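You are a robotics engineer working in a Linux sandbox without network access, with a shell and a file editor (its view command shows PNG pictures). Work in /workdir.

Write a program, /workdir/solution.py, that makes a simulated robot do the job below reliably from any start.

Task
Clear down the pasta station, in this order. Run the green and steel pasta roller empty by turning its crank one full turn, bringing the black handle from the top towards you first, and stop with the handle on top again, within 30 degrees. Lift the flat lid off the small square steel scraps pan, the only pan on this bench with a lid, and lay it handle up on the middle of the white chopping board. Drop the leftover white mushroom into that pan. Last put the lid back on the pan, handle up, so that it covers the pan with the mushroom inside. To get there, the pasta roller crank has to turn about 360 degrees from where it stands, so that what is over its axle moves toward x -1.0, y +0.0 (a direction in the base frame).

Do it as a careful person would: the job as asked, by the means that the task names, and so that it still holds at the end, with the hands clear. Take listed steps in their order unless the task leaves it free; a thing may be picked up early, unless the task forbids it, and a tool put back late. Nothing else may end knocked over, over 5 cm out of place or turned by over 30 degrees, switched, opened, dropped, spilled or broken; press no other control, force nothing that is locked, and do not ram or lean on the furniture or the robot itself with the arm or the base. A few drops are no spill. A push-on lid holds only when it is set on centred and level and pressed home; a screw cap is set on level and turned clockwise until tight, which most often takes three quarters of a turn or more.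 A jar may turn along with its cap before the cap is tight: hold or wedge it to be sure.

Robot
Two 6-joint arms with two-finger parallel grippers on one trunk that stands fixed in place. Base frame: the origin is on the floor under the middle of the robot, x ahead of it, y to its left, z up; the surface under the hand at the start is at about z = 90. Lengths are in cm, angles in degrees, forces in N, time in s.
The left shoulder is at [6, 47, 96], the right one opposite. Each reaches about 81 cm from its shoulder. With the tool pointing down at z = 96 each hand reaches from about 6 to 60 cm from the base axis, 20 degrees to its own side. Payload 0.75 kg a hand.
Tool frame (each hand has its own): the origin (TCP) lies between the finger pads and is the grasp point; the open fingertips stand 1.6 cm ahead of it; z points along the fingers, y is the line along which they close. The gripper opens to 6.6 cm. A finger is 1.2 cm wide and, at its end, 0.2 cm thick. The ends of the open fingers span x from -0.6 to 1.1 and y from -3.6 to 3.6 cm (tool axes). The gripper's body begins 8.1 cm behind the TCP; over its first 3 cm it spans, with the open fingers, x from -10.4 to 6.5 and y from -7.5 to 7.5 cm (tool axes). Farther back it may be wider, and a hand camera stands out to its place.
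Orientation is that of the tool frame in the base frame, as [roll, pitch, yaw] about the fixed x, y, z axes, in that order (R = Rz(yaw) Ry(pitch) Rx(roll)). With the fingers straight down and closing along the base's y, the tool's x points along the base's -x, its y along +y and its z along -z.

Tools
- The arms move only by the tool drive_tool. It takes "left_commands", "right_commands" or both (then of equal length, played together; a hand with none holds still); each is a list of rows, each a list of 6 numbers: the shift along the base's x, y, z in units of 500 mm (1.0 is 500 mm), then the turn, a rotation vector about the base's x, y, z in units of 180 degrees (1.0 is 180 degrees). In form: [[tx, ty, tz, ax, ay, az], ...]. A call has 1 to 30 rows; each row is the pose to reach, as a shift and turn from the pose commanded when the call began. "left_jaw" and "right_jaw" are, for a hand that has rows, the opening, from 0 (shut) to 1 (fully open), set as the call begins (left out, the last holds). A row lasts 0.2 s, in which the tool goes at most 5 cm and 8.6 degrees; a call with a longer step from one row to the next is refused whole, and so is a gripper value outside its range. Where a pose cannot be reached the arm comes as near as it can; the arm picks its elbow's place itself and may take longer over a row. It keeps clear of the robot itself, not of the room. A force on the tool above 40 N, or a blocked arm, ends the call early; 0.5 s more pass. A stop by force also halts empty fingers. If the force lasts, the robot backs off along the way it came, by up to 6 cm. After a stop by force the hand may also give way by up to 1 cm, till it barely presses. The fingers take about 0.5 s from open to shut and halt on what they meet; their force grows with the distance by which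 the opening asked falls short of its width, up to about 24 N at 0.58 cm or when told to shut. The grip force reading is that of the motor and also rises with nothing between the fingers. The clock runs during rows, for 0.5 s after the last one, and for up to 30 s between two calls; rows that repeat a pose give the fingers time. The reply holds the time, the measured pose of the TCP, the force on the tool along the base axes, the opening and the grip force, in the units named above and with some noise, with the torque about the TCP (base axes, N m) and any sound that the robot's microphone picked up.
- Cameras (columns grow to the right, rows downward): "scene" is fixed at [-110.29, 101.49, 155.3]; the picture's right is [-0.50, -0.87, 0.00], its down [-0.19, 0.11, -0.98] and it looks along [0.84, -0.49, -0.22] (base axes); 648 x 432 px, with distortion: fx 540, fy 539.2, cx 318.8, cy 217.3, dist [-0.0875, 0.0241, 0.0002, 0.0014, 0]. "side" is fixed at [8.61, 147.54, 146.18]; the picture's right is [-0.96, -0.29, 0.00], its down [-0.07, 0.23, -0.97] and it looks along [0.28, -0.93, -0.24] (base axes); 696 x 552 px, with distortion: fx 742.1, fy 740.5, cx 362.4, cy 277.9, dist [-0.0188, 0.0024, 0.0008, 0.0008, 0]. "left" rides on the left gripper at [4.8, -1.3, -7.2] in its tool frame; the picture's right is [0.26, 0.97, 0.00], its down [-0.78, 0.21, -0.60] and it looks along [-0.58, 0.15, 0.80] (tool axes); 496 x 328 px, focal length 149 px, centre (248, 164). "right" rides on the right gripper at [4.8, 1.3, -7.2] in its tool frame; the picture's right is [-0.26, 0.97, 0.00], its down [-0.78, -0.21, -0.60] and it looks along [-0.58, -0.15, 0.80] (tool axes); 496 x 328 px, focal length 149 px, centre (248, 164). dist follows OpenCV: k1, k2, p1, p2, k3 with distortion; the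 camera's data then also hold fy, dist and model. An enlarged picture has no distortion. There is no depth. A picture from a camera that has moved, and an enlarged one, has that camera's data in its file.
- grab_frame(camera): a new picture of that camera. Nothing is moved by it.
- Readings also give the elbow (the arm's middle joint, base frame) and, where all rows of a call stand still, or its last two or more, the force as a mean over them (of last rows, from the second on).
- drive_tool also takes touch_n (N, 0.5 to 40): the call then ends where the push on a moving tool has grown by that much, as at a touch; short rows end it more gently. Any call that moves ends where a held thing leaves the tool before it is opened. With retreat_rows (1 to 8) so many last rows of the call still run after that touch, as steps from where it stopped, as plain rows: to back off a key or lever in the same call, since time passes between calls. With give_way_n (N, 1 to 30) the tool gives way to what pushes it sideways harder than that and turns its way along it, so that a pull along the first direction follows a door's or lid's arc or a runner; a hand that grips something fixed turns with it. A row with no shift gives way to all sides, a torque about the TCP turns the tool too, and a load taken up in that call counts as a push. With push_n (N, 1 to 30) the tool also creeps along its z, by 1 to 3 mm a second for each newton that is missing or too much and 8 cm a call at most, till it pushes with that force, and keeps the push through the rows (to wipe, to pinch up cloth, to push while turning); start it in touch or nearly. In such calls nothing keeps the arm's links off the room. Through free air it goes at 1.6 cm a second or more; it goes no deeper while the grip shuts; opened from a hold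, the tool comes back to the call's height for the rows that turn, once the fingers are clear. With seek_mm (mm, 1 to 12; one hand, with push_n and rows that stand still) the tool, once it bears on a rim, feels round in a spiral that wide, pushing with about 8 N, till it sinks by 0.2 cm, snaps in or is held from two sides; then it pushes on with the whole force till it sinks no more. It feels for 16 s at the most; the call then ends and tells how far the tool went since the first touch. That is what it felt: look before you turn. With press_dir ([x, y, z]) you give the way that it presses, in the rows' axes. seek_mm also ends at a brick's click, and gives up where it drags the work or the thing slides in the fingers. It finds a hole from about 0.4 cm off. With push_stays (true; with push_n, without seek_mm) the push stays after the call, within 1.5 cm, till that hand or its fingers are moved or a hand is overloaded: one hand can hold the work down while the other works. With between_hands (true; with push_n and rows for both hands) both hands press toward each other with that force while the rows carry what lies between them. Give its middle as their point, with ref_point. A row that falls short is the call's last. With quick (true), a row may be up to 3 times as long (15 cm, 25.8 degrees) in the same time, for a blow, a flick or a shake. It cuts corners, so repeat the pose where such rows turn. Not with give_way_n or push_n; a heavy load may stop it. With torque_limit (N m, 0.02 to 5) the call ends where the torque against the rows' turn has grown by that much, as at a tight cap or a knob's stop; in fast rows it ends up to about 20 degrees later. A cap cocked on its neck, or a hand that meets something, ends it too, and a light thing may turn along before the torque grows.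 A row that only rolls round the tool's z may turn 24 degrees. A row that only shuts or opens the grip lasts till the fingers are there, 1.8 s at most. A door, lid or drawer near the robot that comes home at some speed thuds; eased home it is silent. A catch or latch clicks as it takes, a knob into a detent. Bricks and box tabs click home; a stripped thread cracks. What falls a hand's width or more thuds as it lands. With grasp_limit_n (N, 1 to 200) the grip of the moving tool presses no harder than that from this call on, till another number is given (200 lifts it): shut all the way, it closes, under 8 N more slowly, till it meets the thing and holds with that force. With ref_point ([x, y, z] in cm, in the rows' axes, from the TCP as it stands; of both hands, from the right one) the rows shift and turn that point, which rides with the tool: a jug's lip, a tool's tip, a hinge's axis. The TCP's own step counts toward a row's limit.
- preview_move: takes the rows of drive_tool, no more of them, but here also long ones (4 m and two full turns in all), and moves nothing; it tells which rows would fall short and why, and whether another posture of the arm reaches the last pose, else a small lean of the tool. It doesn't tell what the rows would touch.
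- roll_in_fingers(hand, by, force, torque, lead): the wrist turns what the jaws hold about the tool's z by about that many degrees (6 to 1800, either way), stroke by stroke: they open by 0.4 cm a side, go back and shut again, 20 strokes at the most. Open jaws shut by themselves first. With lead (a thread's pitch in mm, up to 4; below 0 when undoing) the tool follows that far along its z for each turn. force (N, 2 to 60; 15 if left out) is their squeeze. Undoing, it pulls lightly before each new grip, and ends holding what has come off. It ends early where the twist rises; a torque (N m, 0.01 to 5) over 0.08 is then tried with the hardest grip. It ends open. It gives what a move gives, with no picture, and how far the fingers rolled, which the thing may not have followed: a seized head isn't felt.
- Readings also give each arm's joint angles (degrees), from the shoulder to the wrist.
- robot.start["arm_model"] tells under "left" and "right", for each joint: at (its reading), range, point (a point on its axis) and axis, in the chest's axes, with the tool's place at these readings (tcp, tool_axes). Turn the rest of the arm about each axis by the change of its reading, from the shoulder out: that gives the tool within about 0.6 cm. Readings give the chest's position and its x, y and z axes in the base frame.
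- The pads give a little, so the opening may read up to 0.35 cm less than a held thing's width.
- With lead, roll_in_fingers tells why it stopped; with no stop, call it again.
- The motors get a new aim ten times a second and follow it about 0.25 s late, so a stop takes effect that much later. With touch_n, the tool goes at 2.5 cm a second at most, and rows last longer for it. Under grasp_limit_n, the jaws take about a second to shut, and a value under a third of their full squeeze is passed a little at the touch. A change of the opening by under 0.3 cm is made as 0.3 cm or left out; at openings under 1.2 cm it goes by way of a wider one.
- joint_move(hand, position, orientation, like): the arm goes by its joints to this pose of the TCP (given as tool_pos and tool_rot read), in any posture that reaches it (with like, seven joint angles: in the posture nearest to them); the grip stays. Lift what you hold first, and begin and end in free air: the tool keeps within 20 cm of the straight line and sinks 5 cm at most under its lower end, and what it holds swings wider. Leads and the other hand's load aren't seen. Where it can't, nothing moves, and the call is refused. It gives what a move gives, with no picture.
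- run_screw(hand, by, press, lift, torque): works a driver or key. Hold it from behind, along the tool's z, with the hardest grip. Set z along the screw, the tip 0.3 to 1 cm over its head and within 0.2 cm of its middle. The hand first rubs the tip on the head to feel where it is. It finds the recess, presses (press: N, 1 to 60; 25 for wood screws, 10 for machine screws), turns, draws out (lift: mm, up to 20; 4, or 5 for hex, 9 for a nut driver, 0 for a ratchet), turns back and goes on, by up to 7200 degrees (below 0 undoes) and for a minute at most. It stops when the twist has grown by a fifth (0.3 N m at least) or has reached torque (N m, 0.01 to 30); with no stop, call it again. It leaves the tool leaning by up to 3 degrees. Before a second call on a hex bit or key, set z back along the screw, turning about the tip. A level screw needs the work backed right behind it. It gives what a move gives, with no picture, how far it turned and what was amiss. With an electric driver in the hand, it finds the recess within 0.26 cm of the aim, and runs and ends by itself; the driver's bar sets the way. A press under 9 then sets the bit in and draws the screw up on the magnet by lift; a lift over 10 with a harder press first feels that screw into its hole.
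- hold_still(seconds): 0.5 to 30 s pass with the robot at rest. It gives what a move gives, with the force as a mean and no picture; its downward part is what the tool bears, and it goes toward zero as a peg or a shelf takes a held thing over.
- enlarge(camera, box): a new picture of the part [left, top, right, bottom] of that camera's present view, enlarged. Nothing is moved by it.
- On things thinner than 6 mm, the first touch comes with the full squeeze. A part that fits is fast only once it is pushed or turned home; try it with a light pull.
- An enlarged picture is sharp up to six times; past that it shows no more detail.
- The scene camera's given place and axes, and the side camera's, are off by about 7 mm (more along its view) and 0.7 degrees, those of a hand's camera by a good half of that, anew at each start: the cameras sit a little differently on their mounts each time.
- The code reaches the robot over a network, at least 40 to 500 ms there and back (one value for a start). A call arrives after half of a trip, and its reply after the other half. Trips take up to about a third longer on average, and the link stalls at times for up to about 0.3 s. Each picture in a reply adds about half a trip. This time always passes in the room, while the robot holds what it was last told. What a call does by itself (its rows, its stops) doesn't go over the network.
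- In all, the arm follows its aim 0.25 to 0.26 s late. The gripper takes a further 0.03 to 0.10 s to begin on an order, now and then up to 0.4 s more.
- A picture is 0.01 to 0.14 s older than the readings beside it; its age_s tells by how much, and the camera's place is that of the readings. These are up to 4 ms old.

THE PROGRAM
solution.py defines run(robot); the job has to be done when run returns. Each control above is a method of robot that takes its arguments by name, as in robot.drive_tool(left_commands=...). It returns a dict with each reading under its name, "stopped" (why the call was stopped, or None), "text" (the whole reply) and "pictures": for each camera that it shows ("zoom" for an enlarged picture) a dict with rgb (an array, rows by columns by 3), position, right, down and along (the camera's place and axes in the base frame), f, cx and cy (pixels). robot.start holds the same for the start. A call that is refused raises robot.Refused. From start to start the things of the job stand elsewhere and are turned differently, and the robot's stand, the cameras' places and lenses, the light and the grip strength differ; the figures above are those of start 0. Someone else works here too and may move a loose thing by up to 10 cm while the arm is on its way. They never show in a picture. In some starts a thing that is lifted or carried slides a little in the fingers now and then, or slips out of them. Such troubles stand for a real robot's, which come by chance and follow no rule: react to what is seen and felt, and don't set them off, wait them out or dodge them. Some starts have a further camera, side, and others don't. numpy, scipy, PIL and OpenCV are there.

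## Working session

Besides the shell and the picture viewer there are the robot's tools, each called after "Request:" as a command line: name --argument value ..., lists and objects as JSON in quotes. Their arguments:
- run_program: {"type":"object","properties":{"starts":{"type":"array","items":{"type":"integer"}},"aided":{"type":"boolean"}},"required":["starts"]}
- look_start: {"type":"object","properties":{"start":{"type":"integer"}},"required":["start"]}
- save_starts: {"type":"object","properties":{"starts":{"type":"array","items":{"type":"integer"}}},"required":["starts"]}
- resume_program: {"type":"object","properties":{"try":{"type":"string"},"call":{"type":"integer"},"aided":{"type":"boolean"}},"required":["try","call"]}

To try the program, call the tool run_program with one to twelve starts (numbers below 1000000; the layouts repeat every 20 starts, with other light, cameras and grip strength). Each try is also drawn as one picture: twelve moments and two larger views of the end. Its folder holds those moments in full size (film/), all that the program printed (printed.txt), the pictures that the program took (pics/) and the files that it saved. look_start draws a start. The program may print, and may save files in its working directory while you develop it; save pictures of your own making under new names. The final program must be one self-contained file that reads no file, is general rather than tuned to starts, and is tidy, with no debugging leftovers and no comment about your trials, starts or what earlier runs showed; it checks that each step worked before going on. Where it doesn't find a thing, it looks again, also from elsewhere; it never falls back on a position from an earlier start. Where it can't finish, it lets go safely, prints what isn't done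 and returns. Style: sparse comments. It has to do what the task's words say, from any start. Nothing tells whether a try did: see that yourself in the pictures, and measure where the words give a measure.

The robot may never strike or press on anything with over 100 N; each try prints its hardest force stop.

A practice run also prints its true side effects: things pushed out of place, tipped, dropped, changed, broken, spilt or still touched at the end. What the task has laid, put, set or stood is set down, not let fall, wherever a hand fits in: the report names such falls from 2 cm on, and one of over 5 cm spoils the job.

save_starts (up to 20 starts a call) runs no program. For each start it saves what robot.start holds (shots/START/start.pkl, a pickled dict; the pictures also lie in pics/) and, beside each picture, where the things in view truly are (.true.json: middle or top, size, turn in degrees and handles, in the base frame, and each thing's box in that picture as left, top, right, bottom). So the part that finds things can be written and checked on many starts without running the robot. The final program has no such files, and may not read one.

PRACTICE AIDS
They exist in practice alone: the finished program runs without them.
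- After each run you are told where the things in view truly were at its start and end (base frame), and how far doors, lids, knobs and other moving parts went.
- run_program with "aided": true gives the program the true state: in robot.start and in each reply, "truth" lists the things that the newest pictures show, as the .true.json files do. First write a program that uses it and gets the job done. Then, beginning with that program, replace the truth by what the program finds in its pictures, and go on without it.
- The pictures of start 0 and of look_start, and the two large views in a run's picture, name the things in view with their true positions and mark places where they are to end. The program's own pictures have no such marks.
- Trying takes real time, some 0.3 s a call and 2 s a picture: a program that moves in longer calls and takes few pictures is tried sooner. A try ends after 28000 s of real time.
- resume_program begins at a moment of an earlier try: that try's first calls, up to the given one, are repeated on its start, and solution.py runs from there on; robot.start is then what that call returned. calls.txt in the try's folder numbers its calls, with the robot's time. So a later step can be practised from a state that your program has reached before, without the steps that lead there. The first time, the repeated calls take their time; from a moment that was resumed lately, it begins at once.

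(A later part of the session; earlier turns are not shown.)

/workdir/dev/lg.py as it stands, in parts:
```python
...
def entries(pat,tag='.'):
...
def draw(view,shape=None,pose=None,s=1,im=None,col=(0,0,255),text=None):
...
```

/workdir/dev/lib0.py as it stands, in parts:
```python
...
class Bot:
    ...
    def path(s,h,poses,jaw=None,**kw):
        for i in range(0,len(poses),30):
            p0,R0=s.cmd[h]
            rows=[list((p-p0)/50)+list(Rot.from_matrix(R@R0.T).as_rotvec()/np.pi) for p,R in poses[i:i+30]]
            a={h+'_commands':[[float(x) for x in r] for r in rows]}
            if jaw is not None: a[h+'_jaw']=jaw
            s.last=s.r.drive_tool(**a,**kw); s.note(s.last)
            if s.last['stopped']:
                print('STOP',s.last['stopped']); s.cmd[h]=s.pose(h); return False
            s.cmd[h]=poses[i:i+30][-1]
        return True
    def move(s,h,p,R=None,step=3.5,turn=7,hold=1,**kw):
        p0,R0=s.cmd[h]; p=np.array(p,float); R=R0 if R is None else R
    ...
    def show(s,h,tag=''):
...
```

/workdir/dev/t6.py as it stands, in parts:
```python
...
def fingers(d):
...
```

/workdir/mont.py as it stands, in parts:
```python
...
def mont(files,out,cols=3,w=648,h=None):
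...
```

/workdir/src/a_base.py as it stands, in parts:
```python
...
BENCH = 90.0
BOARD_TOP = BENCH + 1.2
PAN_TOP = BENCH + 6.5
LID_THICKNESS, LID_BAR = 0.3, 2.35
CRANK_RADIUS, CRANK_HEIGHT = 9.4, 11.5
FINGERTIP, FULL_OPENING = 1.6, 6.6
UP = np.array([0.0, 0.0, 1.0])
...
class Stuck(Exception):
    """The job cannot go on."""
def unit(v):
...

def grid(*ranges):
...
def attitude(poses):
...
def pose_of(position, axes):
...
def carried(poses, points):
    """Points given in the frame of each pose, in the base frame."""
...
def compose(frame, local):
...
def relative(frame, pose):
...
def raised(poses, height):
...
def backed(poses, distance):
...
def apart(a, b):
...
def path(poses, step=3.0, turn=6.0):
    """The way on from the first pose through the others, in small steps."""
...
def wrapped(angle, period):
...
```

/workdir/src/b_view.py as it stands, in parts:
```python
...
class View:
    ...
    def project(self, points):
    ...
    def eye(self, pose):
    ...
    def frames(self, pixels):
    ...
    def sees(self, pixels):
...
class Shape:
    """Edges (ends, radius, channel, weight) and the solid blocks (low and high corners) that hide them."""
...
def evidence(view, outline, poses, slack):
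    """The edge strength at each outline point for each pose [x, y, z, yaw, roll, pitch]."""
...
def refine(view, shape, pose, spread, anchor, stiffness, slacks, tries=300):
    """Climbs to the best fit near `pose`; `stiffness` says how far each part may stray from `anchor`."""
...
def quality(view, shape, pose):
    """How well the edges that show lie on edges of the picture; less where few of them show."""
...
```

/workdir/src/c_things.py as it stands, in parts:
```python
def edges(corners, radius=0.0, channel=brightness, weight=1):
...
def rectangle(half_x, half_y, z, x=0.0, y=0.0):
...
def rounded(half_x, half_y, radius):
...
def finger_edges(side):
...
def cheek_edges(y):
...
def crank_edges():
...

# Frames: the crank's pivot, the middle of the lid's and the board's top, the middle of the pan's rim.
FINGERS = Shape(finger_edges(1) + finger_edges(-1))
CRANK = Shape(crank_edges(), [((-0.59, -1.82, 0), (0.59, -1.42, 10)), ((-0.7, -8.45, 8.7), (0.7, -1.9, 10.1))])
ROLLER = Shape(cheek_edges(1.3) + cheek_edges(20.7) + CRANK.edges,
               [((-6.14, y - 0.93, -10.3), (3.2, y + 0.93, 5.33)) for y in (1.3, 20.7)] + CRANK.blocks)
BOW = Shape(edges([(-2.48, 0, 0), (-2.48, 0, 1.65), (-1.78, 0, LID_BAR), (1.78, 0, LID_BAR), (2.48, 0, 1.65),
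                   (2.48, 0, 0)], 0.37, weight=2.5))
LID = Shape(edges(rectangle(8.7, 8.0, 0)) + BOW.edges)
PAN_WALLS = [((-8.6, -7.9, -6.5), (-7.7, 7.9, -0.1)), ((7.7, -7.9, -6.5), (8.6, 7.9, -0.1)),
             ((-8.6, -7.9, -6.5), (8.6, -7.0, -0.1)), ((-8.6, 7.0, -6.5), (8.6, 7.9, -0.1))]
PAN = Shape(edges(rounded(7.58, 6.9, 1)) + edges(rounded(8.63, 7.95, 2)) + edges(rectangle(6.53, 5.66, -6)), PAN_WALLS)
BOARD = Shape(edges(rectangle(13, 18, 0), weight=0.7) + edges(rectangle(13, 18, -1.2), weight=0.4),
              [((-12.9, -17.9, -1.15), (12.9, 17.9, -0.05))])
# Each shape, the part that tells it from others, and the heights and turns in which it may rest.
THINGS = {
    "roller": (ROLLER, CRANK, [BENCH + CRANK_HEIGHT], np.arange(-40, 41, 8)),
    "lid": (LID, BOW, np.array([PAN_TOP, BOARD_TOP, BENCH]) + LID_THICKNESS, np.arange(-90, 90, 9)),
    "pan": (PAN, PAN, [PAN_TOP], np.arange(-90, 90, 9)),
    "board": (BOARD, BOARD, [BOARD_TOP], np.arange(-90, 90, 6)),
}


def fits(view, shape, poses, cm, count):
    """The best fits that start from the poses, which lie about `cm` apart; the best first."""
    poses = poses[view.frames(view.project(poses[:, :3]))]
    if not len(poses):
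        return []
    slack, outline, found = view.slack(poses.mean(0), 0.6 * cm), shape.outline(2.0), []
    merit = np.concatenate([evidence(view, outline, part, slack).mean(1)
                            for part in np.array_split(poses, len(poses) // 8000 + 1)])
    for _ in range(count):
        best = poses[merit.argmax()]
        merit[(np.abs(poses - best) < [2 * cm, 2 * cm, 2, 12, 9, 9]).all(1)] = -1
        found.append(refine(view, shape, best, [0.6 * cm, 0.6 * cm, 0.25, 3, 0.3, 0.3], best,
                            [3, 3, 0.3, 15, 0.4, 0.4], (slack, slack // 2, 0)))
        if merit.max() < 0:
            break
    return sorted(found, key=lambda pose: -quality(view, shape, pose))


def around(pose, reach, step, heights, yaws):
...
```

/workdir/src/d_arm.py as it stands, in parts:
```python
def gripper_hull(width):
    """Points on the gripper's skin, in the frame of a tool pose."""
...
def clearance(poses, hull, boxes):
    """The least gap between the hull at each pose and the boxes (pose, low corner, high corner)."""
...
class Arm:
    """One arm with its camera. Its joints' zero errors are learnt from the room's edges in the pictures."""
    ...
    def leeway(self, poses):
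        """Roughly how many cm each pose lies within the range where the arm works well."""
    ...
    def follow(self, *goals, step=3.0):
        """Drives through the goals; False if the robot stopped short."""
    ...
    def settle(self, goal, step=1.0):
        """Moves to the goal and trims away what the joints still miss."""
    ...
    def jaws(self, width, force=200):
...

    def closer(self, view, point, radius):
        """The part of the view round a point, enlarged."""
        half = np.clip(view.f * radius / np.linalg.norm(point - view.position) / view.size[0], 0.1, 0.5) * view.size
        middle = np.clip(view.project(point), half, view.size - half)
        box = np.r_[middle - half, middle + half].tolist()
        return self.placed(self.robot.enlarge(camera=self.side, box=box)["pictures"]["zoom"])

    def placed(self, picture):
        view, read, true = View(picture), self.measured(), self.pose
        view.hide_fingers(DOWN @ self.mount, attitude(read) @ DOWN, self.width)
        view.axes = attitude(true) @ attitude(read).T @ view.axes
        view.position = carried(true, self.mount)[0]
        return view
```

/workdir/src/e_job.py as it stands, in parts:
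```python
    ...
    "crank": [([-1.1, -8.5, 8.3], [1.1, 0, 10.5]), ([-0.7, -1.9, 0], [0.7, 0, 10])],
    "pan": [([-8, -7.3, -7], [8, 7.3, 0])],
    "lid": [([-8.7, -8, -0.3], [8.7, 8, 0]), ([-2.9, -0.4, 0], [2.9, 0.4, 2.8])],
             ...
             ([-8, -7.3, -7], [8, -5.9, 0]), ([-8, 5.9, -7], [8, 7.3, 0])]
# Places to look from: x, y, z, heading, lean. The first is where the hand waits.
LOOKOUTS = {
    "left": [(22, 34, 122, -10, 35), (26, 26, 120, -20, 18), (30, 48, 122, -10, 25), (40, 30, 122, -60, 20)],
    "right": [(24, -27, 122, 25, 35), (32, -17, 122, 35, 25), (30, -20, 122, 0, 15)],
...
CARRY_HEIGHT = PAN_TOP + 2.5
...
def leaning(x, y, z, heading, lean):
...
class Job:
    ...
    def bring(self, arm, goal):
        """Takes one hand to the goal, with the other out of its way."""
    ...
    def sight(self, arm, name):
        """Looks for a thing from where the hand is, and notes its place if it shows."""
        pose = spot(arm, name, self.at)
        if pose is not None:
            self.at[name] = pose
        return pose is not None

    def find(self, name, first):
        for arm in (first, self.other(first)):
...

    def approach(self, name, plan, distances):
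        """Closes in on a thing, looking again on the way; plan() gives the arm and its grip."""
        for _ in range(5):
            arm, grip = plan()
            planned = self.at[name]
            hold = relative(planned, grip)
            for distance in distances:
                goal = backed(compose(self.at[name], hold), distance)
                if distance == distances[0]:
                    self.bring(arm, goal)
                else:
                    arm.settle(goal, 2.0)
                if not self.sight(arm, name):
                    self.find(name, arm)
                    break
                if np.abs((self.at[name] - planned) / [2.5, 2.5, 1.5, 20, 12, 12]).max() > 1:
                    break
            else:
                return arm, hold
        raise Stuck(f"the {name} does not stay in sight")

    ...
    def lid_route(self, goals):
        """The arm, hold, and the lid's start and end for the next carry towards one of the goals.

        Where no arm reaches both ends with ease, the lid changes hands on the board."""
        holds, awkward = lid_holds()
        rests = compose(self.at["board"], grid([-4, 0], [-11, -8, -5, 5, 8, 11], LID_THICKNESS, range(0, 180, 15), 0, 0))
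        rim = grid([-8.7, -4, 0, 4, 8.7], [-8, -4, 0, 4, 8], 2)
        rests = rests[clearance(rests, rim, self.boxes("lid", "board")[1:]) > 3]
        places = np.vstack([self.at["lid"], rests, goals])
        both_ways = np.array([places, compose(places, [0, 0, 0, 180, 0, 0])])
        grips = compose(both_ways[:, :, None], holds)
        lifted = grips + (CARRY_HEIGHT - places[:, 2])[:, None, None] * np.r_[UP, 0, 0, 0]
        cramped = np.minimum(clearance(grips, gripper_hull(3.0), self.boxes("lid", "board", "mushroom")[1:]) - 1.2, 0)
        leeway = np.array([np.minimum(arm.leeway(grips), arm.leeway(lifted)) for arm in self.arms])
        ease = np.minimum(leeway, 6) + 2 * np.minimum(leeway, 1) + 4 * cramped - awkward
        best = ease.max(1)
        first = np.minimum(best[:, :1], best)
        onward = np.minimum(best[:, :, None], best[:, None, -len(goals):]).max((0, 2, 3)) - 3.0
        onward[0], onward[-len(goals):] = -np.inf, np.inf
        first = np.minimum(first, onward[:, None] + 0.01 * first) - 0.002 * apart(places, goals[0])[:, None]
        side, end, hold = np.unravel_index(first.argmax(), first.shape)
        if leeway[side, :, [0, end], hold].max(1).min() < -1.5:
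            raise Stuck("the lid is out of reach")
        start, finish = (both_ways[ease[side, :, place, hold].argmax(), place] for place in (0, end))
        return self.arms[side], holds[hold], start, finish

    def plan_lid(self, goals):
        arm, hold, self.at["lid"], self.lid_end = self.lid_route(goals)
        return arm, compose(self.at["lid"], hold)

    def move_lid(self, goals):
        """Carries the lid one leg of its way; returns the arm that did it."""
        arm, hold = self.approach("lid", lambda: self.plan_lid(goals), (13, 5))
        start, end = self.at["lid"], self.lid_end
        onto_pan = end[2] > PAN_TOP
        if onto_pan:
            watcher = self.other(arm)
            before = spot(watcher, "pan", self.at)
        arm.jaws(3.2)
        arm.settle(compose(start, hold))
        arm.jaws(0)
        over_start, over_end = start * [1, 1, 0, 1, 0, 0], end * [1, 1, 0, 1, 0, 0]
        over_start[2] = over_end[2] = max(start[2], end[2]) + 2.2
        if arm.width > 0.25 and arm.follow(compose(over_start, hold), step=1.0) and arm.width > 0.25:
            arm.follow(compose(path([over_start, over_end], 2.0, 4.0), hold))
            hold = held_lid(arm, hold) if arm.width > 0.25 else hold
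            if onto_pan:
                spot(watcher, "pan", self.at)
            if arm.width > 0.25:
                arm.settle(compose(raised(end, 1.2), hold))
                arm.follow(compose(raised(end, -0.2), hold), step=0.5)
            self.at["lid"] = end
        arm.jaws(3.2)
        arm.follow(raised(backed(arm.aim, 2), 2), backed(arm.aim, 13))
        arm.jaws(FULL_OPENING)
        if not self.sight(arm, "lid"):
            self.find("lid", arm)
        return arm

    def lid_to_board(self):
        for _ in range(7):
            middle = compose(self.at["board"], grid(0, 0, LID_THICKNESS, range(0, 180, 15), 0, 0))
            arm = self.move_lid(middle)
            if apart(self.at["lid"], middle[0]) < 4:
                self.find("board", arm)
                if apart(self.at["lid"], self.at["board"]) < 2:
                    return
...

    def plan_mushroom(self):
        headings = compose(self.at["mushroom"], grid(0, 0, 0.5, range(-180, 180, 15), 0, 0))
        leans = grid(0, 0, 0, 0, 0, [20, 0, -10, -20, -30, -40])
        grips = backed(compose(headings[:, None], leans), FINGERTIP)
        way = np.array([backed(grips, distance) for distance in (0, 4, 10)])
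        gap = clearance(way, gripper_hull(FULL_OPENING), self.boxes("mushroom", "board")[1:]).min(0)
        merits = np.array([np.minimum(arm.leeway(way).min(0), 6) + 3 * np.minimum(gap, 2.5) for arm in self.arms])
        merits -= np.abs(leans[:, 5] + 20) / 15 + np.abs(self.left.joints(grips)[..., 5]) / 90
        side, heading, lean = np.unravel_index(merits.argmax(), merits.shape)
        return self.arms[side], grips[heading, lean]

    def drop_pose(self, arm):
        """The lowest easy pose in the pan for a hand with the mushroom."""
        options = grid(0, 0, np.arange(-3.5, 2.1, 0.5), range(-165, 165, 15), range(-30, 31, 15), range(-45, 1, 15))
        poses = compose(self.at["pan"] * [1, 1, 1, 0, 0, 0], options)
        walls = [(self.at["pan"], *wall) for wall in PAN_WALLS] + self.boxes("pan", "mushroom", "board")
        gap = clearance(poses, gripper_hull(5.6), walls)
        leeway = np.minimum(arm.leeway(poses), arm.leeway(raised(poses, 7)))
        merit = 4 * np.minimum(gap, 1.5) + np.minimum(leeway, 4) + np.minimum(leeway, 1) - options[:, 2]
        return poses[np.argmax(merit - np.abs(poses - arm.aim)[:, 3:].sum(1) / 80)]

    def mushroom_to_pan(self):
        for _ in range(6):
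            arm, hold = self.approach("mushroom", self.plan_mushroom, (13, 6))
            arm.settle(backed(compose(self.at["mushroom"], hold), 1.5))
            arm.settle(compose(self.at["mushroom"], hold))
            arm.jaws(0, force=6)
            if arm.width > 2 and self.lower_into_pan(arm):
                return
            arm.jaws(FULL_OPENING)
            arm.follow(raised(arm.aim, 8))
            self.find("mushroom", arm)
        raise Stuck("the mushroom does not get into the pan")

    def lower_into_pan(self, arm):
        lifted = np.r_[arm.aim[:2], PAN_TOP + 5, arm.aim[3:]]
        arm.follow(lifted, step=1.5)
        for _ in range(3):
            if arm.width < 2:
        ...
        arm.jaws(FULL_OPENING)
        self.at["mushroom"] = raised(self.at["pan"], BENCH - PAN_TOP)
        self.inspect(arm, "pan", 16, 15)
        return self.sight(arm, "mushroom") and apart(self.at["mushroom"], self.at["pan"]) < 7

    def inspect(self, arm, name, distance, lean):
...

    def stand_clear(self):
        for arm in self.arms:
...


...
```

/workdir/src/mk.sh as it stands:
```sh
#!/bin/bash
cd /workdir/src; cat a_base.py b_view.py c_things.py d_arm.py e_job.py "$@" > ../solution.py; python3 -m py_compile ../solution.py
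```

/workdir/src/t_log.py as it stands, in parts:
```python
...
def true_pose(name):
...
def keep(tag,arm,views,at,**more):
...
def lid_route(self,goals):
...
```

```bash
cd /workdir/dev && cat > ev3.py <<'E'
from lg import *
ims=[]
for e in entries(sys.argv[1],'held'):
    v=e['views'][0]; exp=compose(e['tool'],relative(e['hold'],np.zeros(6))); t=e['raw']['lid']
    sp=np.array([.5,.5,.4,1.5,3,3]); best=None
    p=refine(v,LID,exp,sp,exp,[1,1,.7,3,7,7],(8,4,2,0),600)
    c=carried(p,np.array([[0,0,1.3]]))[0]
    print(e['id'][2:],e['side'][0],e['width'],'fit-exp',relative(exp,p).round(1),'true-fit',(t['centre']-c).round(1),'tilt %d/%d'%(np.hypot(*p[4:]),t['tilt']),'yaw %.1f'%wrapped(p[3]-t['yaw'],180),'q %.2f'%quality(v,LID,p))
    ims.append(draw(v,LID,p,text=e['id'])[:200])
mont(ims[:16],'/workdir/my/a.png',4,490)
E
python3 ev3.py '01[56]*'
```

```text
5_3:9 l 0.7 fit-exp [ 0.3  0.1 -0.2  0.2 -0.8 -0.4] true-fit [-0.   0.6  0.1] tilt 0/1 yaw 0.2 q 0.51
5_3:13 r 0.48 fit-exp [  0.2   0.1   0.1   1.    2.  -12. ] true-fit [-0.2  0.   0.2] tilt 12/12 yaw 0.0 q 0.63
5_3:23 r 0.7 fit-exp [ 0.   0.  -0.3  0.3 -0.5 -0.3] true-fit [-0.   0.2  0.2] tilt 0/1 yaw 0.5 q 0.55
5_3:28 l 0.7 fit-exp [ 0.4  0.1 -0.1 -0.4  0.3 -0.9] true-fit [-0.   0.3  0. ] tilt 1/1 yaw -1.0 q 0.69
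6_11:9 l 0.69 fit-exp [ 0.1  0.1 -0.  -0.4 -0.9 -1. ] true-fit [-1.   0.4 -0.2] tilt 1/1 yaw 1.6 q 0.53
6_11:13 r 0.54 fit-exp [-0.2 -0.  -0.  -0.8 -1.   0.3] true-fit [0.  0.3 0.2] tilt 1/1 yaw 0.6 q 0.62
6_11:23 r 0.54 fit-exp [-0.   0.  -0.   0.1 -0.2 -0.3] true-fit [0.1 0.2 0.3] tilt 0/1 yaw 0.7 q 0.53
6_11:28 l 0.69 fit-exp [ 0.3 -0.  -0.   0.6  0.4 -0.2] true-fit [ 0.1  0.4 -0. ] tilt 0/1 yaw 1.1 q 0.65
6_12:9 l 0.72 fit-exp [ 0.3  0.1 -0.3 -0.6 -0.9 -0.1] true-fit [0.2 0.  0.3] tilt 0/1 yaw -1.8 q 0.52
6_12:13 r 0.56 fit-exp [-0.1  0.1  0.1 -0.2 -0.9  0.2] true-fit [0.2 0.  0.1] tilt 1/0 yaw 0.2 q 0.55
6_12:23 r 0.72 fit-exp [-0.2  0.1 -0.2  0.4 -0.6  0.1] true-fit [0.1 0.1 0.2] tilt 0/0 yaw 0.7 q 0.45
6_12:28 l 0.72 fit-exp [-0.4  0.1 -0.3 -0.6 -0.  -0.4] true-fit [-0.2 -0.3  0.3] tilt 0/0 yaw -1.2 q 0.61
6_13:9 l 0.56 fit-exp [ 0.2 -0.2  0.4 -0.6 -1.9 -0.6] true-fit [ 0.1  0.2 -0.4] tilt 2/4 yaw -1.4 q 0.48
6_13:13 r 0.7 fit-exp [-0.2  0.  -0.3 -0.8 -0.7  0.5] true-fit [ 0.2 -0.3  0.3] tilt 1/1 yaw 0.6 q 0.60
6_13:30 l 0.55 fit-exp [ 0.2 -0.   0.4 -0.1 -0.4 -4.1] true-fit [ 0.1  0.  -0.2] tilt 3/4 yaw 0.3 q 0.56
6_16:9 l 0.56 fit-exp [-0.  -0.   0.5 -0.6  0.2 -0. ] true-fit [-0.2  0.3 -0.3] tilt 0/1 yaw -0.0 q 0.54
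6_16:13 r 0.66 fit-exp [-0.1 -0.  -0.1  0.2 -0.6  0.2] true-fit [-0.2  0.1  0. ] tilt 1/1 yaw 0.3 q 0.65
6_16:23 r 0.53 fit-exp [ 0.1 -0.   0.1  0.4 -0.1  2.6] true-fit [-0.3 -0.   0.2] tilt 2/2 yaw 0.4 q 0.55
6_16:28 l 0.53 fit-exp [ 0.5  0.   0.5 -0.5 -0.6 -3.4] true-fit [-0.1  0.2 -0.2] tilt 3/3 yaw -0.3 q 0.59
6_17:9 l 0.71 fit-exp [ 0.3  0.1  0.1 -0.3 -0.2 -0.1] true-fit [ 0.3  0.9 -0.1] tilt 1/2 yaw -1.2 q 0.57
6_17:15 r 0.71 fit-exp [ 0.3 -0.  -0.9  0.2 -0.6 -0.2] true-fit [-0.2 -0.   0.2] tilt 1/1 yaw 0.3 q 0.62
6_17:25 r 0.71 fit-exp [ 0.4  0.  -0.   0.1 -0.4 -0.1] true-fit [ 0.  -0.2  0.1] tilt 0/1 yaw 0.3 q 0.57
6_17:30 l 0.56 fit-exp [-0.1  0.   0.4 -0.4  0.6 -0.2] true-fit [ 0.5  0.3 -0.2] tilt 0/1 yaw -0.4 q 0.60
6_4:9 l 0.7 fit-exp [-0.3 -0.   0.1 -0.1 -0.7 -0.6] true-fit [ 0.2 -0.4 -0.1] tilt 0/1 yaw 0.7 q 0.49
6_4:13 r 0.7 fit-exp [ 0.2  0.3 -0.  -1.4 -1.2 -0.2] true-fit [ 0.7 -1.   0.1] tilt 1/0 yaw -0.6 q 0.52
6_4:23 r 0.7 fit-exp [-0.1  0.  -0.1 -0.5  0.2 -0.6] true-fit [ 0.2 -0.5  0.1] tilt 1/1 yaw -0.2 q 0.48
6_4:28 l 0.66 fit-exp [ 0.2  0.   0.3 -0.7 -0.  -0.7] true-fit [-0.2 -0.1 -0.2] tilt 0/1 yaw -0.8 q 0.61
6_6:9 r 0.7 fit-exp [ 0.1  0.1 -0.2  0.4  0.1 -0.5] true-fit [-0.2 -0.1  0.1] tilt 0/0 yaw -0.5 q 0.43
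6_6:20 r 0.7 fit-exp [ 0.2  0.  -0.6  0.3  0.1 -1.5] true-fit [0.1 0.2 0.3] tilt 1/1 yaw -0.2 q 0.50
```

View /workdir/my/a.png

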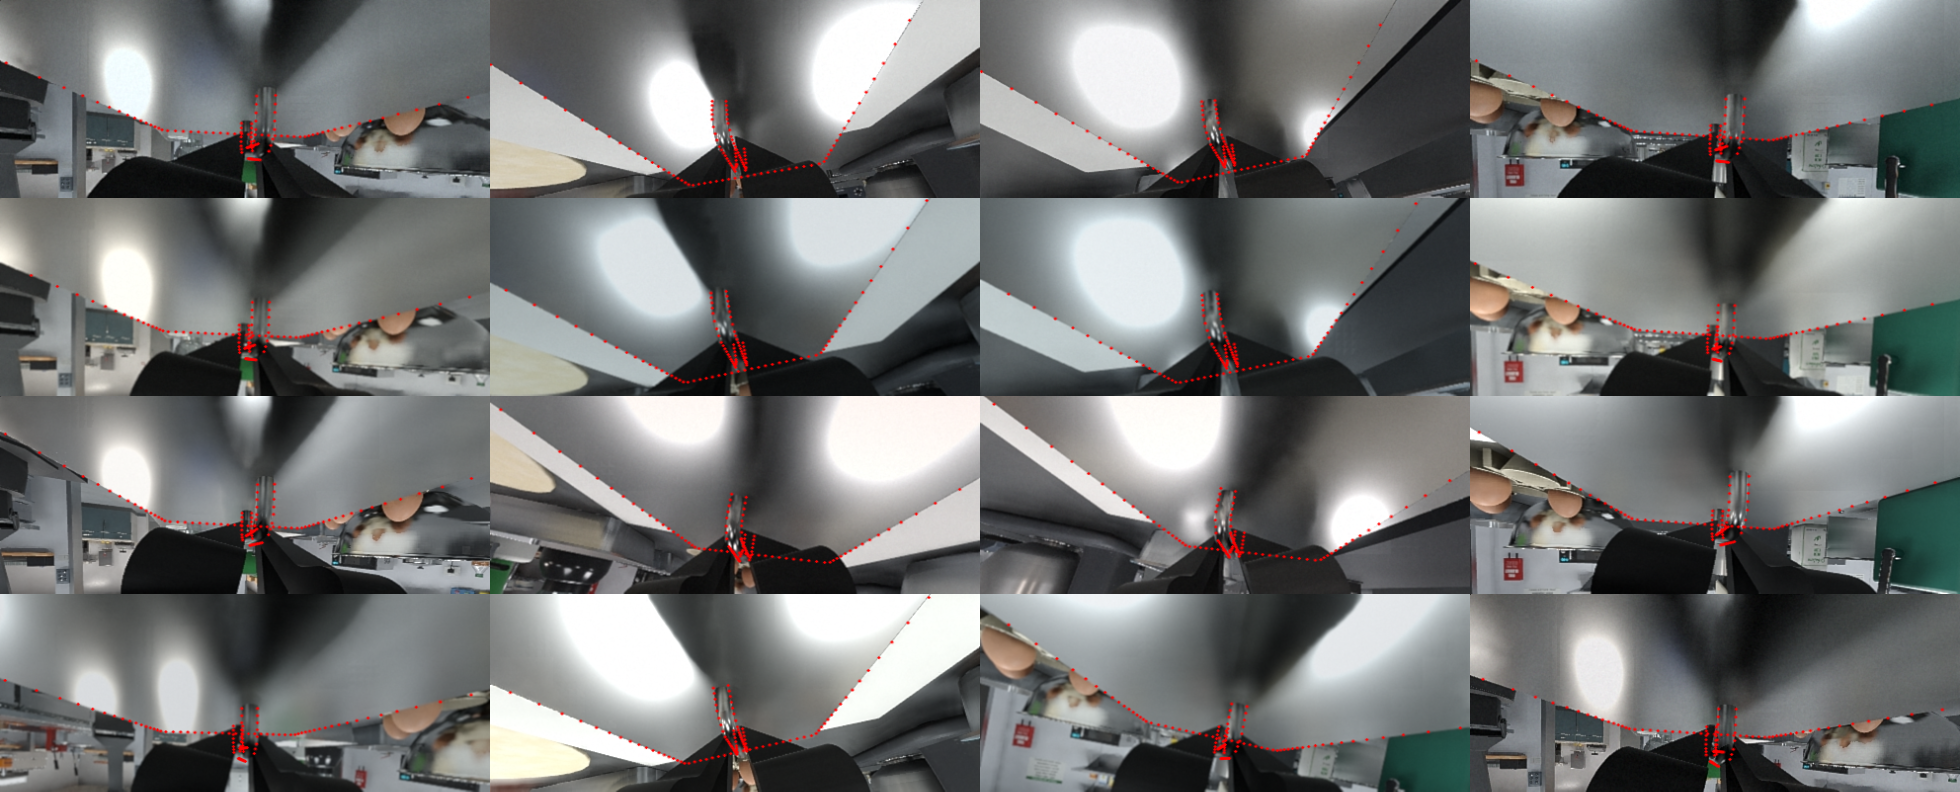

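```bash
cd /workdir/dev; python3 - <<'E'
from lg import *
import itertools
for run,es in itertools.groupby(entries('01[2456]*'),lambda e:e['id'].split(':')[0]):
    last={}; out=[]
    for e in es:
        for n in('mushroom','pan','board'):
            t=e['true'][n]
            if t is None or t[2]>97 or n=='mushroom' and t[2]>90.2: continue
            if n in last and apart(last[n],t)>.6: out.append((n,e['id'].split(':')[1],e['tag'],last[n][:2].tolist(),t[:2].tolist()))
            last[n]=t
    if out: print(run,out)
E
grep -l "\* ushroom\|\* mushroom" ../runs/*/printed.txt; grep -h "\*" ../runs/0{08,09,10,11}*/printed.txt | head; ls ../runs/016_start4
```

```text
012_0 [('mushroom', '21', 'mushroom', [50.6, 24.2], [50.2, 22.6]), ('mushroom', '24', 'mushroom', [50.2, 22.6], [49.0, 23.5])]
../runs/012_start0/printed.txt
../runs/012_start1/printed.txt
../runs/012_start4/printed.txt
calls.txt
film
film.png
log.pkl
pics
printed.txt
solution.py
```

```bash
cd /workdir; grep -h "\* " runs/012_start*/printed.txt | head -12; cat runs/010_start5/printed.txt | head -20 | cut -c1-160; ls runs/010_start5 runs/010_start5/film; grep -n "mushroom" runs/010_start5/solution.py | head
```

```text
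  * mushroom [50.2, 23.5, 91.5] > [50.2, 22.6, 91.5]
  * mushroom [50.1, 22.5, 91.6] > [49.0, 23.5, 91.5]
  * mushroom [48.7, 23.3, 91.6] > [48.5, 23.3, 100.9]
  * mushroom [48.5, 23.3, 100.9] > [47.7, 8.3, 101.8]
  * mushroom [47.7, 8.3, 101.8] > [47.7, 8.1, 92.1]
  * mushroom [33.7, 22.5, 91.6] > [33.9, 22.4, 100.9]
  * mushroom [33.9, 22.4, 100.9] > [48.8, 3.4, 102.0]
  * mushroom [48.8, 3.4, 102.0] > [48.9, 3.6, 96.5]
  * mushroom [48.7, 3.6, 96.6] > [49.7, 2.7, 91.9]
  * mushroom [55.2, 41.0, 91.6] > [55.5, 41.1, 101.4]
  * mushroom [55.5, 41.1, 101.4] > [58.6, 17.6, 103.0]
  * mushroom [58.6, 17.6, 103.0] > [58.4, 17.5, 96.9]
0
runs/010_start5:
calls.txt
film
film.png
pics
printed.txt
sag.pkl
solution.py

runs/010_start5/film:
00_0s.png
01_24s.png
02_48s.png
03_72s.png
04_94s.png
05_120s.png
06_151s.png
07_192s.png
08_239s.png
09_298s.png
10_370s.png
11_443s.png
```

```bash
cd /workdir && python3 - <<'E'
p='src/c_things.py'; s=open(p).read()
a=s.index('# Frames:')
s=s[:a]+'''# Frames: the crank's pivot, the middle of the lid's and the board's top, the middle of the pan's rim.
FINGERS = Shape(finger_edges(1) + finger_edges(-1))
CRANK = Shape(crank_edges(), [((-0.59, -1.82, 0), (0.59, -1.42, 10)), ((-0.7, -8.45, 8.7), (0.7, -1.9, 10.1))])
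CHEEKS = Shape(cheek_edges(1.3) + cheek_edges(20.7),
               [((-6.14, y - 0.93, -10.3), (3.2, y + 0.93, 5.33)) for y in (1.3, 20.7)])
ROLLER = Shape(CHEEKS.edges + CRANK.edges, CHEEKS.blocks + CRANK.blocks)
BOW = [(-2.48, 0, 0), (-2.48, 0, 1.65), (-1.78, 0, LID_BAR), (1.78, 0, LID_BAR), (2.48, 0, 1.65), (2.48, 0, 0)]
LID = Shape(edges(rectangle(8.7, 8.0, 0)) + edges(BOW, 0.37, weight=2))
PAN = Shape(edges(rounded(7.58, 6.9, 1)) + edges(rounded(8.63, 7.95, 2)) + edges(rectangle(6.53, 5.66, -6)),
            [((-8.6, -7.9, -6.5), (-7.7, 7.9, -0.1)), ((7.7, -7.9, -6.5), (8.6, 7.9, -0.1)),
             ((-8.6, -7.9, -6.5), (8.6, -7.0, -0.1)), ((-8.6, 7.0, -6.5), (8.6, 7.9, -0.1))])
BOARD = Shape(edges(rectangle(13, 18, 0), weight=0.7) + edges(rectangle(13, 18, -1.2), weight=0.4),
              [((-12.9, -17.9, -1.15), (12.9, 17.9, -0.05))])
# Each shape, the heights and turns in which it may rest, and the least quality of a true fit.
THINGS = {
    "roller": (ROLLER, [BENCH + CRANK_HEIGHT], np.arange(-40, 41, 8), 0.5),
    "lid": (LID, np.array([PAN_TOP, BOARD_TOP, BENCH]) + LID_THICKNESS, np.arange(-90, 90, 9), 0.47),
    "pan": (PAN, [PAN_TOP], np.arange(-90, 90, 9), 0.52),
    "board": (BOARD, [BOARD_TOP], np.arange(-90, 90, 6), 0.62),
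}


def tilted(pose):
    return np.hypot(*pose[4:]) > 3


def around(pose, reach, step, turns):
    steps = np.arange(-reach, reach + step / 2, step)
    return pose + grid(steps, steps, 0, turns, 0, 0)


def well_seen(view, poses):
    points = poses[:, :3]
    return poses[view.frames(view.project(points)) & (unit(points - view.position)[:, 2] < -0.3)]


def bench_places(step, *rest):
    return grid(np.arange(18, 86, step), np.arange(-60, 80, step), *rest)


def leaning_lids(near):
    """Poses of a lid that has fallen and lies with one side up on something."""
    tilt, way = grid([7, 16, 25], np.radians(range(0, 360, 45))).T
    middles = pose_of(np.tile(near[:3], (len(tilt), 1)), Rotation.from_rotvec(
        tilt[:, None] * np.c_[np.cos(way), np.sin(way), 0 * way], degrees=True).as_matrix())
    middles[:, 2] = BOARD_TOP - 0.3 + 9 * np.sin(np.radians(tilt))
    return np.vstack([around(middle, 12, 1.5, np.arange(-90, 90, 10)) for middle in middles])


def fits(view, shape, poses, cm, count):
    """The best fits that start from the poses, which lie about `cm` apart."""
    if not len(poses):
        return []
    slack, outline, found = view.slack(poses.mean(0), 0.6 * cm), shape.outline(2.0), []
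    merit = np.concatenate([evidence(view, outline, part, slack).mean(1)
                            for part in np.array_split(poses, len(poses) // 8000 + 1)])
    while len(found) < count and merit.max() > 0:
        best = poses[merit.argmax()]
        merit[(np.abs(poses - best) < [2 * cm, 2 * cm, 2, 12, 12, 12]).all(1)] = 0
        give = np.array([3, 3, 1.5, 15, 8, 8] if tilted(best) else [3, 3, 0.3, 15, 0.4, 0.4])
        spread = np.minimum(0.7 * give, [0.6 * cm, 0.6 * cm, 0.6, 3, 3, 3])
        found.append(refine(view, shape, best, spread, best, give, (slack, slack // 2, 0)))
    return found


def spot(arm, name, at):
    """The pose of a thing in the picture of the arm's camera, or None; `at` holds what was seen before."""
    view = arm.look()
    if name == "mushroom":
        return spot_mushroom(arm, view, at)
    (shape, heights, turns, least), known = THINGS[name], at.get(name)

    def merit(picture, pose):
        stays = known is not None and apart(pose, known) < 2.5 and abs(wrapped(pose[3] - known[3], 180)) < 10
        return quality(picture, shape, pose) + 0.04 * stays - 0.04 * tilted(pose)

    places = well_seen(view, bench_places(1.3, heights[:1] if known is None else heights, 0, 0, 0))
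    if known is not None:
        places = places[apart(places, known) < 25]
    guesses = fits(view, shape, (places[:, None] + grid(0, 0, 0, turns, 0, 0)).reshape(-1, 6), 1.3, 8)
    if known is not None:
        guesses += fits(view, shape, around(known, 2.1, 0.7, np.arange(-8, 9, 4)), 0.7, 3)
        if name == "lid" and max(merit(view, pose) for pose in guesses) < least + 0.08:
            guesses += fits(view, shape, well_seen(view, leaning_lids(known)), 1.5, 6)
    for rough in sorted(guesses, key=lambda pose: -merit(view, pose))[:3]:
        if merit(view, rough) < least - 0.12:
            break
        zoom = arm.closer(view, carried(rough, shape.outline(2.0)[0]))
        doubt = np.linalg.norm(rough[:3] - view.position) / 15
        if not tilted(rough):
            rough = np.r_[rough[:2], min(heights, key=lambda z: abs(z - rough[2])), rough[3], 0, 0]
        closer = fits(zoom, shape, around(rough, doubt, 0.6, np.linspace(-3, 3, 7) * doubt), 0.6, 4)
        pose = max(closer, key=lambda pose: merit(zoom, pose))
        if merit(zoom, pose) > least:
            if known is not None:
                pose[3] = known[3] + wrapped(pose[3] - known[3], 180)
            return pose if tilted(pose) else pose * [1, 1, 1, 1, 0, 0]
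    return None


def crank_angle(arm, roller, near):
    """How far the crank has turned, given that it is not far from `near`; None if its handle doesn't show."""
    view, give = arm.look(), np.array([0.6, 0.6, 0.3, 1.5, 0.4, 0.4])
    pivot = refine(view, CHEEKS, roller, give, roller, give, (4, 2, 0))
    angles = near + np.arange(-60, 61, 1.5)
    poses = compose(pivot if quality(view, CHEEKS, pivot) > 0.4 else roller, grid(0, 0, 0, 0, 0, -angles))
    best = np.argmax([evidence(view, CRANK.outline(0.45, view.eye(pose)), pose[None], 3).mean() for pose in poses])
    pose = refine(view, CRANK, poses[best], give, poses[best], give, (3, 1, 0))
    return angles[best] if quality(view, CRANK, pose) > 0.4 else None


def held_lid(arm, hold):
    """The hold on the lid as it now hangs in the fingers."""
    view, meant = arm.look(), compose(arm.pose, relative(hold, np.zeros(6)))
    pose = refine(view, LID, meant, [0.5, 0.5, 0.4, 1.5, 3, 3], meant, [1, 1, 0.7, 3, 7, 7], (8, 4, 2, 0), 600)
    return relative(pose, arm.pose) if quality(view, LID, pose) > 0.38 else hold


def warmth(view):
    """How much yellower than the steel each pixel is; glare counts as steel."""
    red, green, blue = np.moveaxis(cv2.GaussianBlur(view.rgb.astype(np.float32), (0, 0), view.f / 250), -1, 0)
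    warm, glare = np.log((red + green + 20) / (2 * blue + 20)), blue > max(0.94 * blue.max(), 205)
    return np.where(glare, 0, warm - np.median(warm[~glare & (view.clear > 0.5)])).astype(np.float32)


def round_cap(view, image, poses, radii):
    """The picture's values on rings round the middle of a mushroom's cap at each pose."""
    middles = poses[:, :3] + 1.2 * UP
    ray = unit(middles - view.position)
    across = unit(np.cross(ray, UP))[:, None]
    along = np.cross(across, ray[:, None]) * np.sqrt(0.5 + 0.5 * ray[:, None, 2:] ** 2)
    radius, angle = grid(radii, np.arange(16) * np.pi / 8).T[:, :, None]
    pixels = view.project(middles[:, None] + radius * (np.cos(angle) * across + np.sin(angle) * along))
    return cv2.remap(image, pixels.astype(np.float32), None, cv2.INTER_LINEAR, borderMode=cv2.BORDER_REPLICATE)


def mushroom_likeness(view, poses):
    """High for a cream patch of the right size that stands alone."""
    image = warmth(view)
    inner, outer = round_cap(view, image, poses, [0.6, 1.5]), round_cap(view, image, poses, [2.9, 3.5])
    low, high = np.percentile(inner, [15, 85], axis=1)
    return low - np.maximum(np.percentile(outer, 70, axis=1), -0.02) - 2 * np.maximum(high - 0.26, 0)


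def spot_mushroom(arm, view, at):
    places = bench_places(0.6, BENCH, 0, 0, 0)
    if "board" in at:
        on_board = (np.abs((places - at["board"])[:, :3] @ attitude(at["board"])) < [13, 18, 5]).all(1)
        places[on_board, 2] = BOARD_TOP
    places = well_seen(view, places)
    places = places[view.sees(view.project(places[:, :3]))]
    if not len(places):
        return None
    likeness = mushroom_likeness(view, places)
    for _ in range(3):
        if likeness.max() < 0.045:
            break
        rough = places[likeness.argmax()]
        likeness[apart(places, rough) < 4] = 0
        zoom = arm.closer(view, rough[:3] + grid([-5, 5], [-5, 5], 1.2))
        image, poses = np.clip(warmth(zoom), 0, 0.12), around(rough, 1.6, 0.1, 0)
        step = round_cap(zoom, image, poses, [1.2, 1.7, 2.0]) - round_cap(zoom, image, poses, [2.3, 2.6, 2.9])
        pose = poses[step.mean(1).argmax()]
        if mushroom_likeness(zoom, pose[None])[0] > 0.06:
            return pose
    return None
'''
open(p,'w').write(s)

p='src/d_arm.py'; s=open(p).read()
a=s.index('    def closer('); b=s.index('    def placed(')
s=s[:a]+'''    def closer(self, view, points):
        """The part of the view round the points, enlarged."""
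        pixels = np.clip(view.project(points), 0, view.size)
        low, high = pixels.min(0), pixels.max(0)
        half = np.clip(((0.55 * (high - low) + 8) / view.size).max(), 0.1, 0.5) * view.size
        middle = np.clip((low + high) / 2, half, view.size - half)
        box = np.r_[middle - half, middle + half].tolist()
        return self.placed(self.robot.enlarge(camera=self.side, box=box)["pictures"]["zoom"])

'''+s[b:]
open(p,'w').write(s)

p='src/e_job.py'; s=open(p).read()
s=s.replace('"pan": [([-8, -7.3, -7], [8, 7.3, 0])]','"pan": [([-8.6, -8, -7], [8.6, 8, 0])]')
a=s.index('PAN_WALLS'); b=s.index('# Places to look from')
s=s[:a]+'LID_PLATE = grid([-8.7, -4, 0, 4, 8.7], [-8, -4, 0, 4, 8], -LID_THICKNESS)\n'+s[b:]
s=s.replace('''"left": [(22, 34, 122, -10, 35), (26, 26, 120, -20, 18), (30, 48, 122, -10, 25), (40, 30, 122, -60, 20)],''',
'''"left": [(22, 34, 122, -10, 35), (26, 42, 124, 5, 55), (26, 26, 120, -20, 18), (30, 48, 122, -10, 20),
             (40, 30, 122, -60, 20)],''')
s=s.replace('''        rim = grid([-8.7, -4, 0, 4, 8.7], [-8, -4, 0, 4, 8], 2)
        rests = rests[clearance(rests, rim, self.boxes("lid", "board")[1:]) > 3]''','''        rests = rests[clearance(rests, LID_PLATE, self.boxes("lid", "board")[1:]) > 2.3]''')
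s=s.replace('''        if pose is not None:
            self.at[name] = pose
        return pose is not None
''','''        if pose is not None:
            pose[2] = {"pan": PAN_TOP, "board": BOARD_TOP}.get(name, pose[2])
            self.at[name] = pose
        return pose is not None
''')
a=s.index('    def plan_lid('); b=s.index('    def plan_mushroom(')
s=s[:a]+'''    def plan_lid(self, goals):
        arm, hold, self.at["lid"], self.lid_end = self.lid_route(goals)
        return arm, compose(self.at["lid"], hold)

    def carry_way(self, start, end, hold):
        """The lowest level way for the lid that clears what lies between."""
        top = max(carried(start, LID_PLATE)[:, 2].max(), end[2] - LID_THICKNESS) + 2.5
        ends = np.array([np.r_[pose[:2], top, pose[3], 0, 0] for pose in (start, end)])
        way, boxes = np.vstack([ends[0], path(ends, 2.0, 4.0)]), self.boxes("lid", "board")
        ways = np.array([raised(way, rise) for rise in np.arange(0, max(CARRY_HEIGHT - top, 0) + 1, 1.0)])
        gaps = np.minimum(clearance(ways, LID_PLATE, boxes), clearance(compose(ways, hold), gripper_hull(1), boxes))
        return ways[np.minimum(gaps.min(1), 1.2).argmax()]

    def carry_lid(self, arm, hold, end):
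        """Lifts the lid and sets it down at the end; False if it left the fingers on the way."""
        way = self.carry_way(self.at["lid"], end, hold)
        arm.follow(compose(way[0], hold), step=1.0)
        for _ in range(3):
            done = np.abs(compose(way, hold) - arm.aim).sum(1).argmin()
            if arm.width < 0.25 or arm.follow(compose(way[done:], hold)):
                break
        if arm.width > 0.25:
            hold = held_lid(arm, hold)
            arm.settle(compose(raised(end, 1.2), hold))
        if arm.width > 0.25:
            arm.follow(compose(raised(end, -0.3), hold), step=0.5)
        self.at["lid"] = end if arm.width > 0.25 else np.r_[arm.aim[:2], BOARD_TOP, arm.aim[3], 0, 0]
        return arm.width > 0.25

    def move_lid(self, goals):
        """Takes the lid one leg of its way; returns the arm if it has set the lid down at a goal."""
        before = self.at["lid"]
        arm, hold = self.approach("lid", lambda: self.plan_lid(goals), (13, 5))
        end = self.lid_end
        arrives = apart(end, goals[0]) < 0.1
        if apart(before, end) < 4 and apart(before, self.at["lid"]) < 1.5:
            end = end + (self.at["lid"] - before) * [1, 1, 0, 0, 0, 0]
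        arm.jaws(3.2)
        arm.settle(compose(self.at["lid"], hold))
        arm.jaws(0)
        set_down = 0.25 < arm.width < 1.2 and self.carry_lid(arm, hold, end)
        arm.jaws(3.2)
        arm.follow(raised(backed(arm.aim, 2), 2), backed(arm.aim, 13))
        arm.jaws(FULL_OPENING)
        if not set_down:
            self.inspect("lid", arm)
        return arm if set_down and arrives else None

    def lid_to_board(self):
        for _ in range(9):
            if self.move_lid(compose(self.at["board"], grid(0, 0, LID_THICKNESS, range(0, 180, 15), 0, 0))):
                self.find("board", self.right)
                if not self.sight(self.right, "lid"):
                    self.inspect("lid", self.right)
                if apart(self.at["lid"], self.at["board"]) < 2 and not tilted(self.at["lid"]):
                    return
        raise Stuck("the lid does not come to lie on the middle of the board")

'''+s[b:]
s=s.replace('for wall in PAN_WALLS]','for wall in PAN.blocks]').replace('merit = 4 * np.minimum(gap, 1.5) + np.minimum(leeway, 4)','merit = 4 * np.minimum(gap, 2.2) + np.minimum(leeway, 4)')
s=s.replace('arm.jaws(0, force=6)','arm.jaws(0, force=5)')
a=s.index('        self.inspect(arm, "pan", 16, 15)'); b=s.index('    def stand_clear(')
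s=s[:a]+'''        self.inspect("pan", arm)
        return self.sight(arm, "mushroom") and apart(self.at["mushroom"], self.at["pan"]) < 7

    def lid_to_pan(self):
        for _ in range(9):
            arm, _, start, end = self.lid_route(raised(self.at["pan"], LID_THICKNESS)[None])
            if end[2] > PAN_TOP and apart(start, end) > 15:
                self.inspect("pan", arm)
            arm = self.move_lid(raised(self.at["pan"], LID_THICKNESS)[None])
            if arm:
                self.inspect("lid", arm)
                miss = self.at["lid"] - raised(self.at["pan"], LID_THICKNESS)
                if np.linalg.norm(miss[:2]) + abs(wrapped(miss[3], 180)) / 10 < 0.9 and abs(miss[2]) < 1.2:
                    return
        raise Stuck("the lid does not come to cover the pan")

'''+s[b:]
s=s.replace('''    def approach(self''','''    def inspect(self, name, arm):
        """Looks at a thing from above, or else seeks it."""
        x, y, z = self.at[name][:3]
        heading = np.degrees(np.arctan2(y - arm.shoulder[1], x - arm.shoulder[0]))
        views = np.array([backed(leaning(x, y, max(z, PAN_TOP), heading, lean), 16) for lean in range(15, 51, 5)])
        self.bring(arm, views[np.minimum(arm.leeway(views), 1).argmax()])
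        if not self.sight(arm, name):
            self.find(name, arm)

    def approach(self''')
s=s.replace('''            if arm.width > 2 and self.lower_into_pan(arm):
                return
            arm.jaws(FULL_OPENING)
            arm.follow(raised(arm.aim, 8))
            self.find("mushroom", arm)
''','''            if arm.width > 2 and self.lower_into_pan(arm):
                self.at["mushroom"] = raised(self.at["pan"], BENCH - PAN_TOP)
            else:
                arm.jaws(FULL_OPENING)
                arm.follow(raised(arm.aim, 8))
            self.inspect("pan", arm)
            if not self.sight(arm, "mushroom"):
                self.find("mushroom", arm)
            if (np.abs(relative(self.at["pan"], self.at["mushroom"])[:2]) < 7).all():
                return
''')
s=s.replace('''        self.at["mushroom"] = raised(self.at["pan"], BENCH - PAN_TOP)
        self.inspect("pan", arm)
        return self.sight(arm, "mushroom") and apart(self.at["mushroom"], self.at["pan"]) < 7
''','''        return True
''')
open(p,'w').write(s)

p='src/t_log.py'; s=open(p).read()
s+='''
_spot,_closer,_look,_crank,_held=spot,Arm.closer,Arm.look,crank_angle,held_lid
SEEN=[]
def look(self): v=_look(self); SEEN[:]=[v]; return v
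def closer(self,view,points): z=_closer(self,view,points); SEEN.append(z); return z
Arm.look,Arm.closer=look,closer
def spot(arm,name,at):
    t0=time.process_time(); p=_spot(arm,name,at); t=true_pose(name); keep(name,arm,SEEN,at,found=p,zeros=arm.zeros,mount=arm.mount)
    if p is None: print(' ',len(LOG)-1,name,arm.side[0],'not seen')
    elif t is not None:
        err=p-t; err[3]=wrapped(err[3],180)
        if np.abs(err[:3]).max()>1.5 or abs(err[3])>4 or tilted(p) or len(SEEN)>2: print(' ',len(LOG)-1,name,arm.side[0],'err',err.round(1),len(SEEN))
    elif name in at and (apart(p,at[name])>2.5 or tilted(p)) or len(SEEN)>2: print(' ',len(LOG)-1,name,arm.side[0],'now',p.round(1),len(SEEN))
    return p
def crank_angle(arm,roller,near):
    a=_crank(arm,roller,near); keep('crank',arm,SEEN,{'roller':roller},near=near,found=a)
    if a is None or abs(a-near)>6 or near<340: print('  crank',round(near),a)
    return a
def held_lid(arm,hold):
    h=_held(arm,hold); keep('held',arm,SEEN,{},hold=hold,found=h); d=relative(hold,h)
    if h is hold or np.abs(d[:3]).max()>1 or np.abs(d[3:]).max()>6: print(' ',len(LOG)-1,'held',arm.width,d.round(1))
    return h
'''
open(p,'w').write(s)
E
bash src/mk.sh t_log.py; grep -n "lower_into_pan" -A22 src/e_job.py | tail -26
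```

```text
285-                return
286-        raise Stuck("the mushroom does not get into the pan")
287-
288:    def lower_into_pan(self, arm):
289-        lifted = np.r_[arm.aim[:2], PAN_TOP + 5, arm.aim[3:]]
290-        arm.follow(lifted, step=1.5)
291-        for _ in range(3):
292-            if arm.width < 2:
293-                return False
294-            drop, planned = self.drop_pose(arm), self.at["pan"]
295-            arm.follow(np.r_[drop[:2], PAN_TOP + 6, drop[3:]], step=2.0)
296-            if self.sight(arm, "pan") and apart(planned, self.at["pan"]) < 3:
297-                break
298-        if arm.width < 2:
299-            return False
300-        arm.settle(self.drop_pose(arm), 1.5)
301-        arm.jaws(min(arm.width + 1.4, FULL_OPENING))
302-        arm.follow(np.r_[arm.aim[:2], PAN_TOP + 6, arm.aim[3:]], step=1.5)
303-        arm.jaws(FULL_OPENING)
304-        return True
305-
306-    def lid_to_pan(self):
307-        for _ in range(9):
308-            arm, _, start, end = self.lid_route(raised(self.at["pan"], LID_THICKNESS)[None])
309-            if end[2] > PAN_TOP and apart(start, end) > 15:
310-                self.inspect("pan", arm)
```

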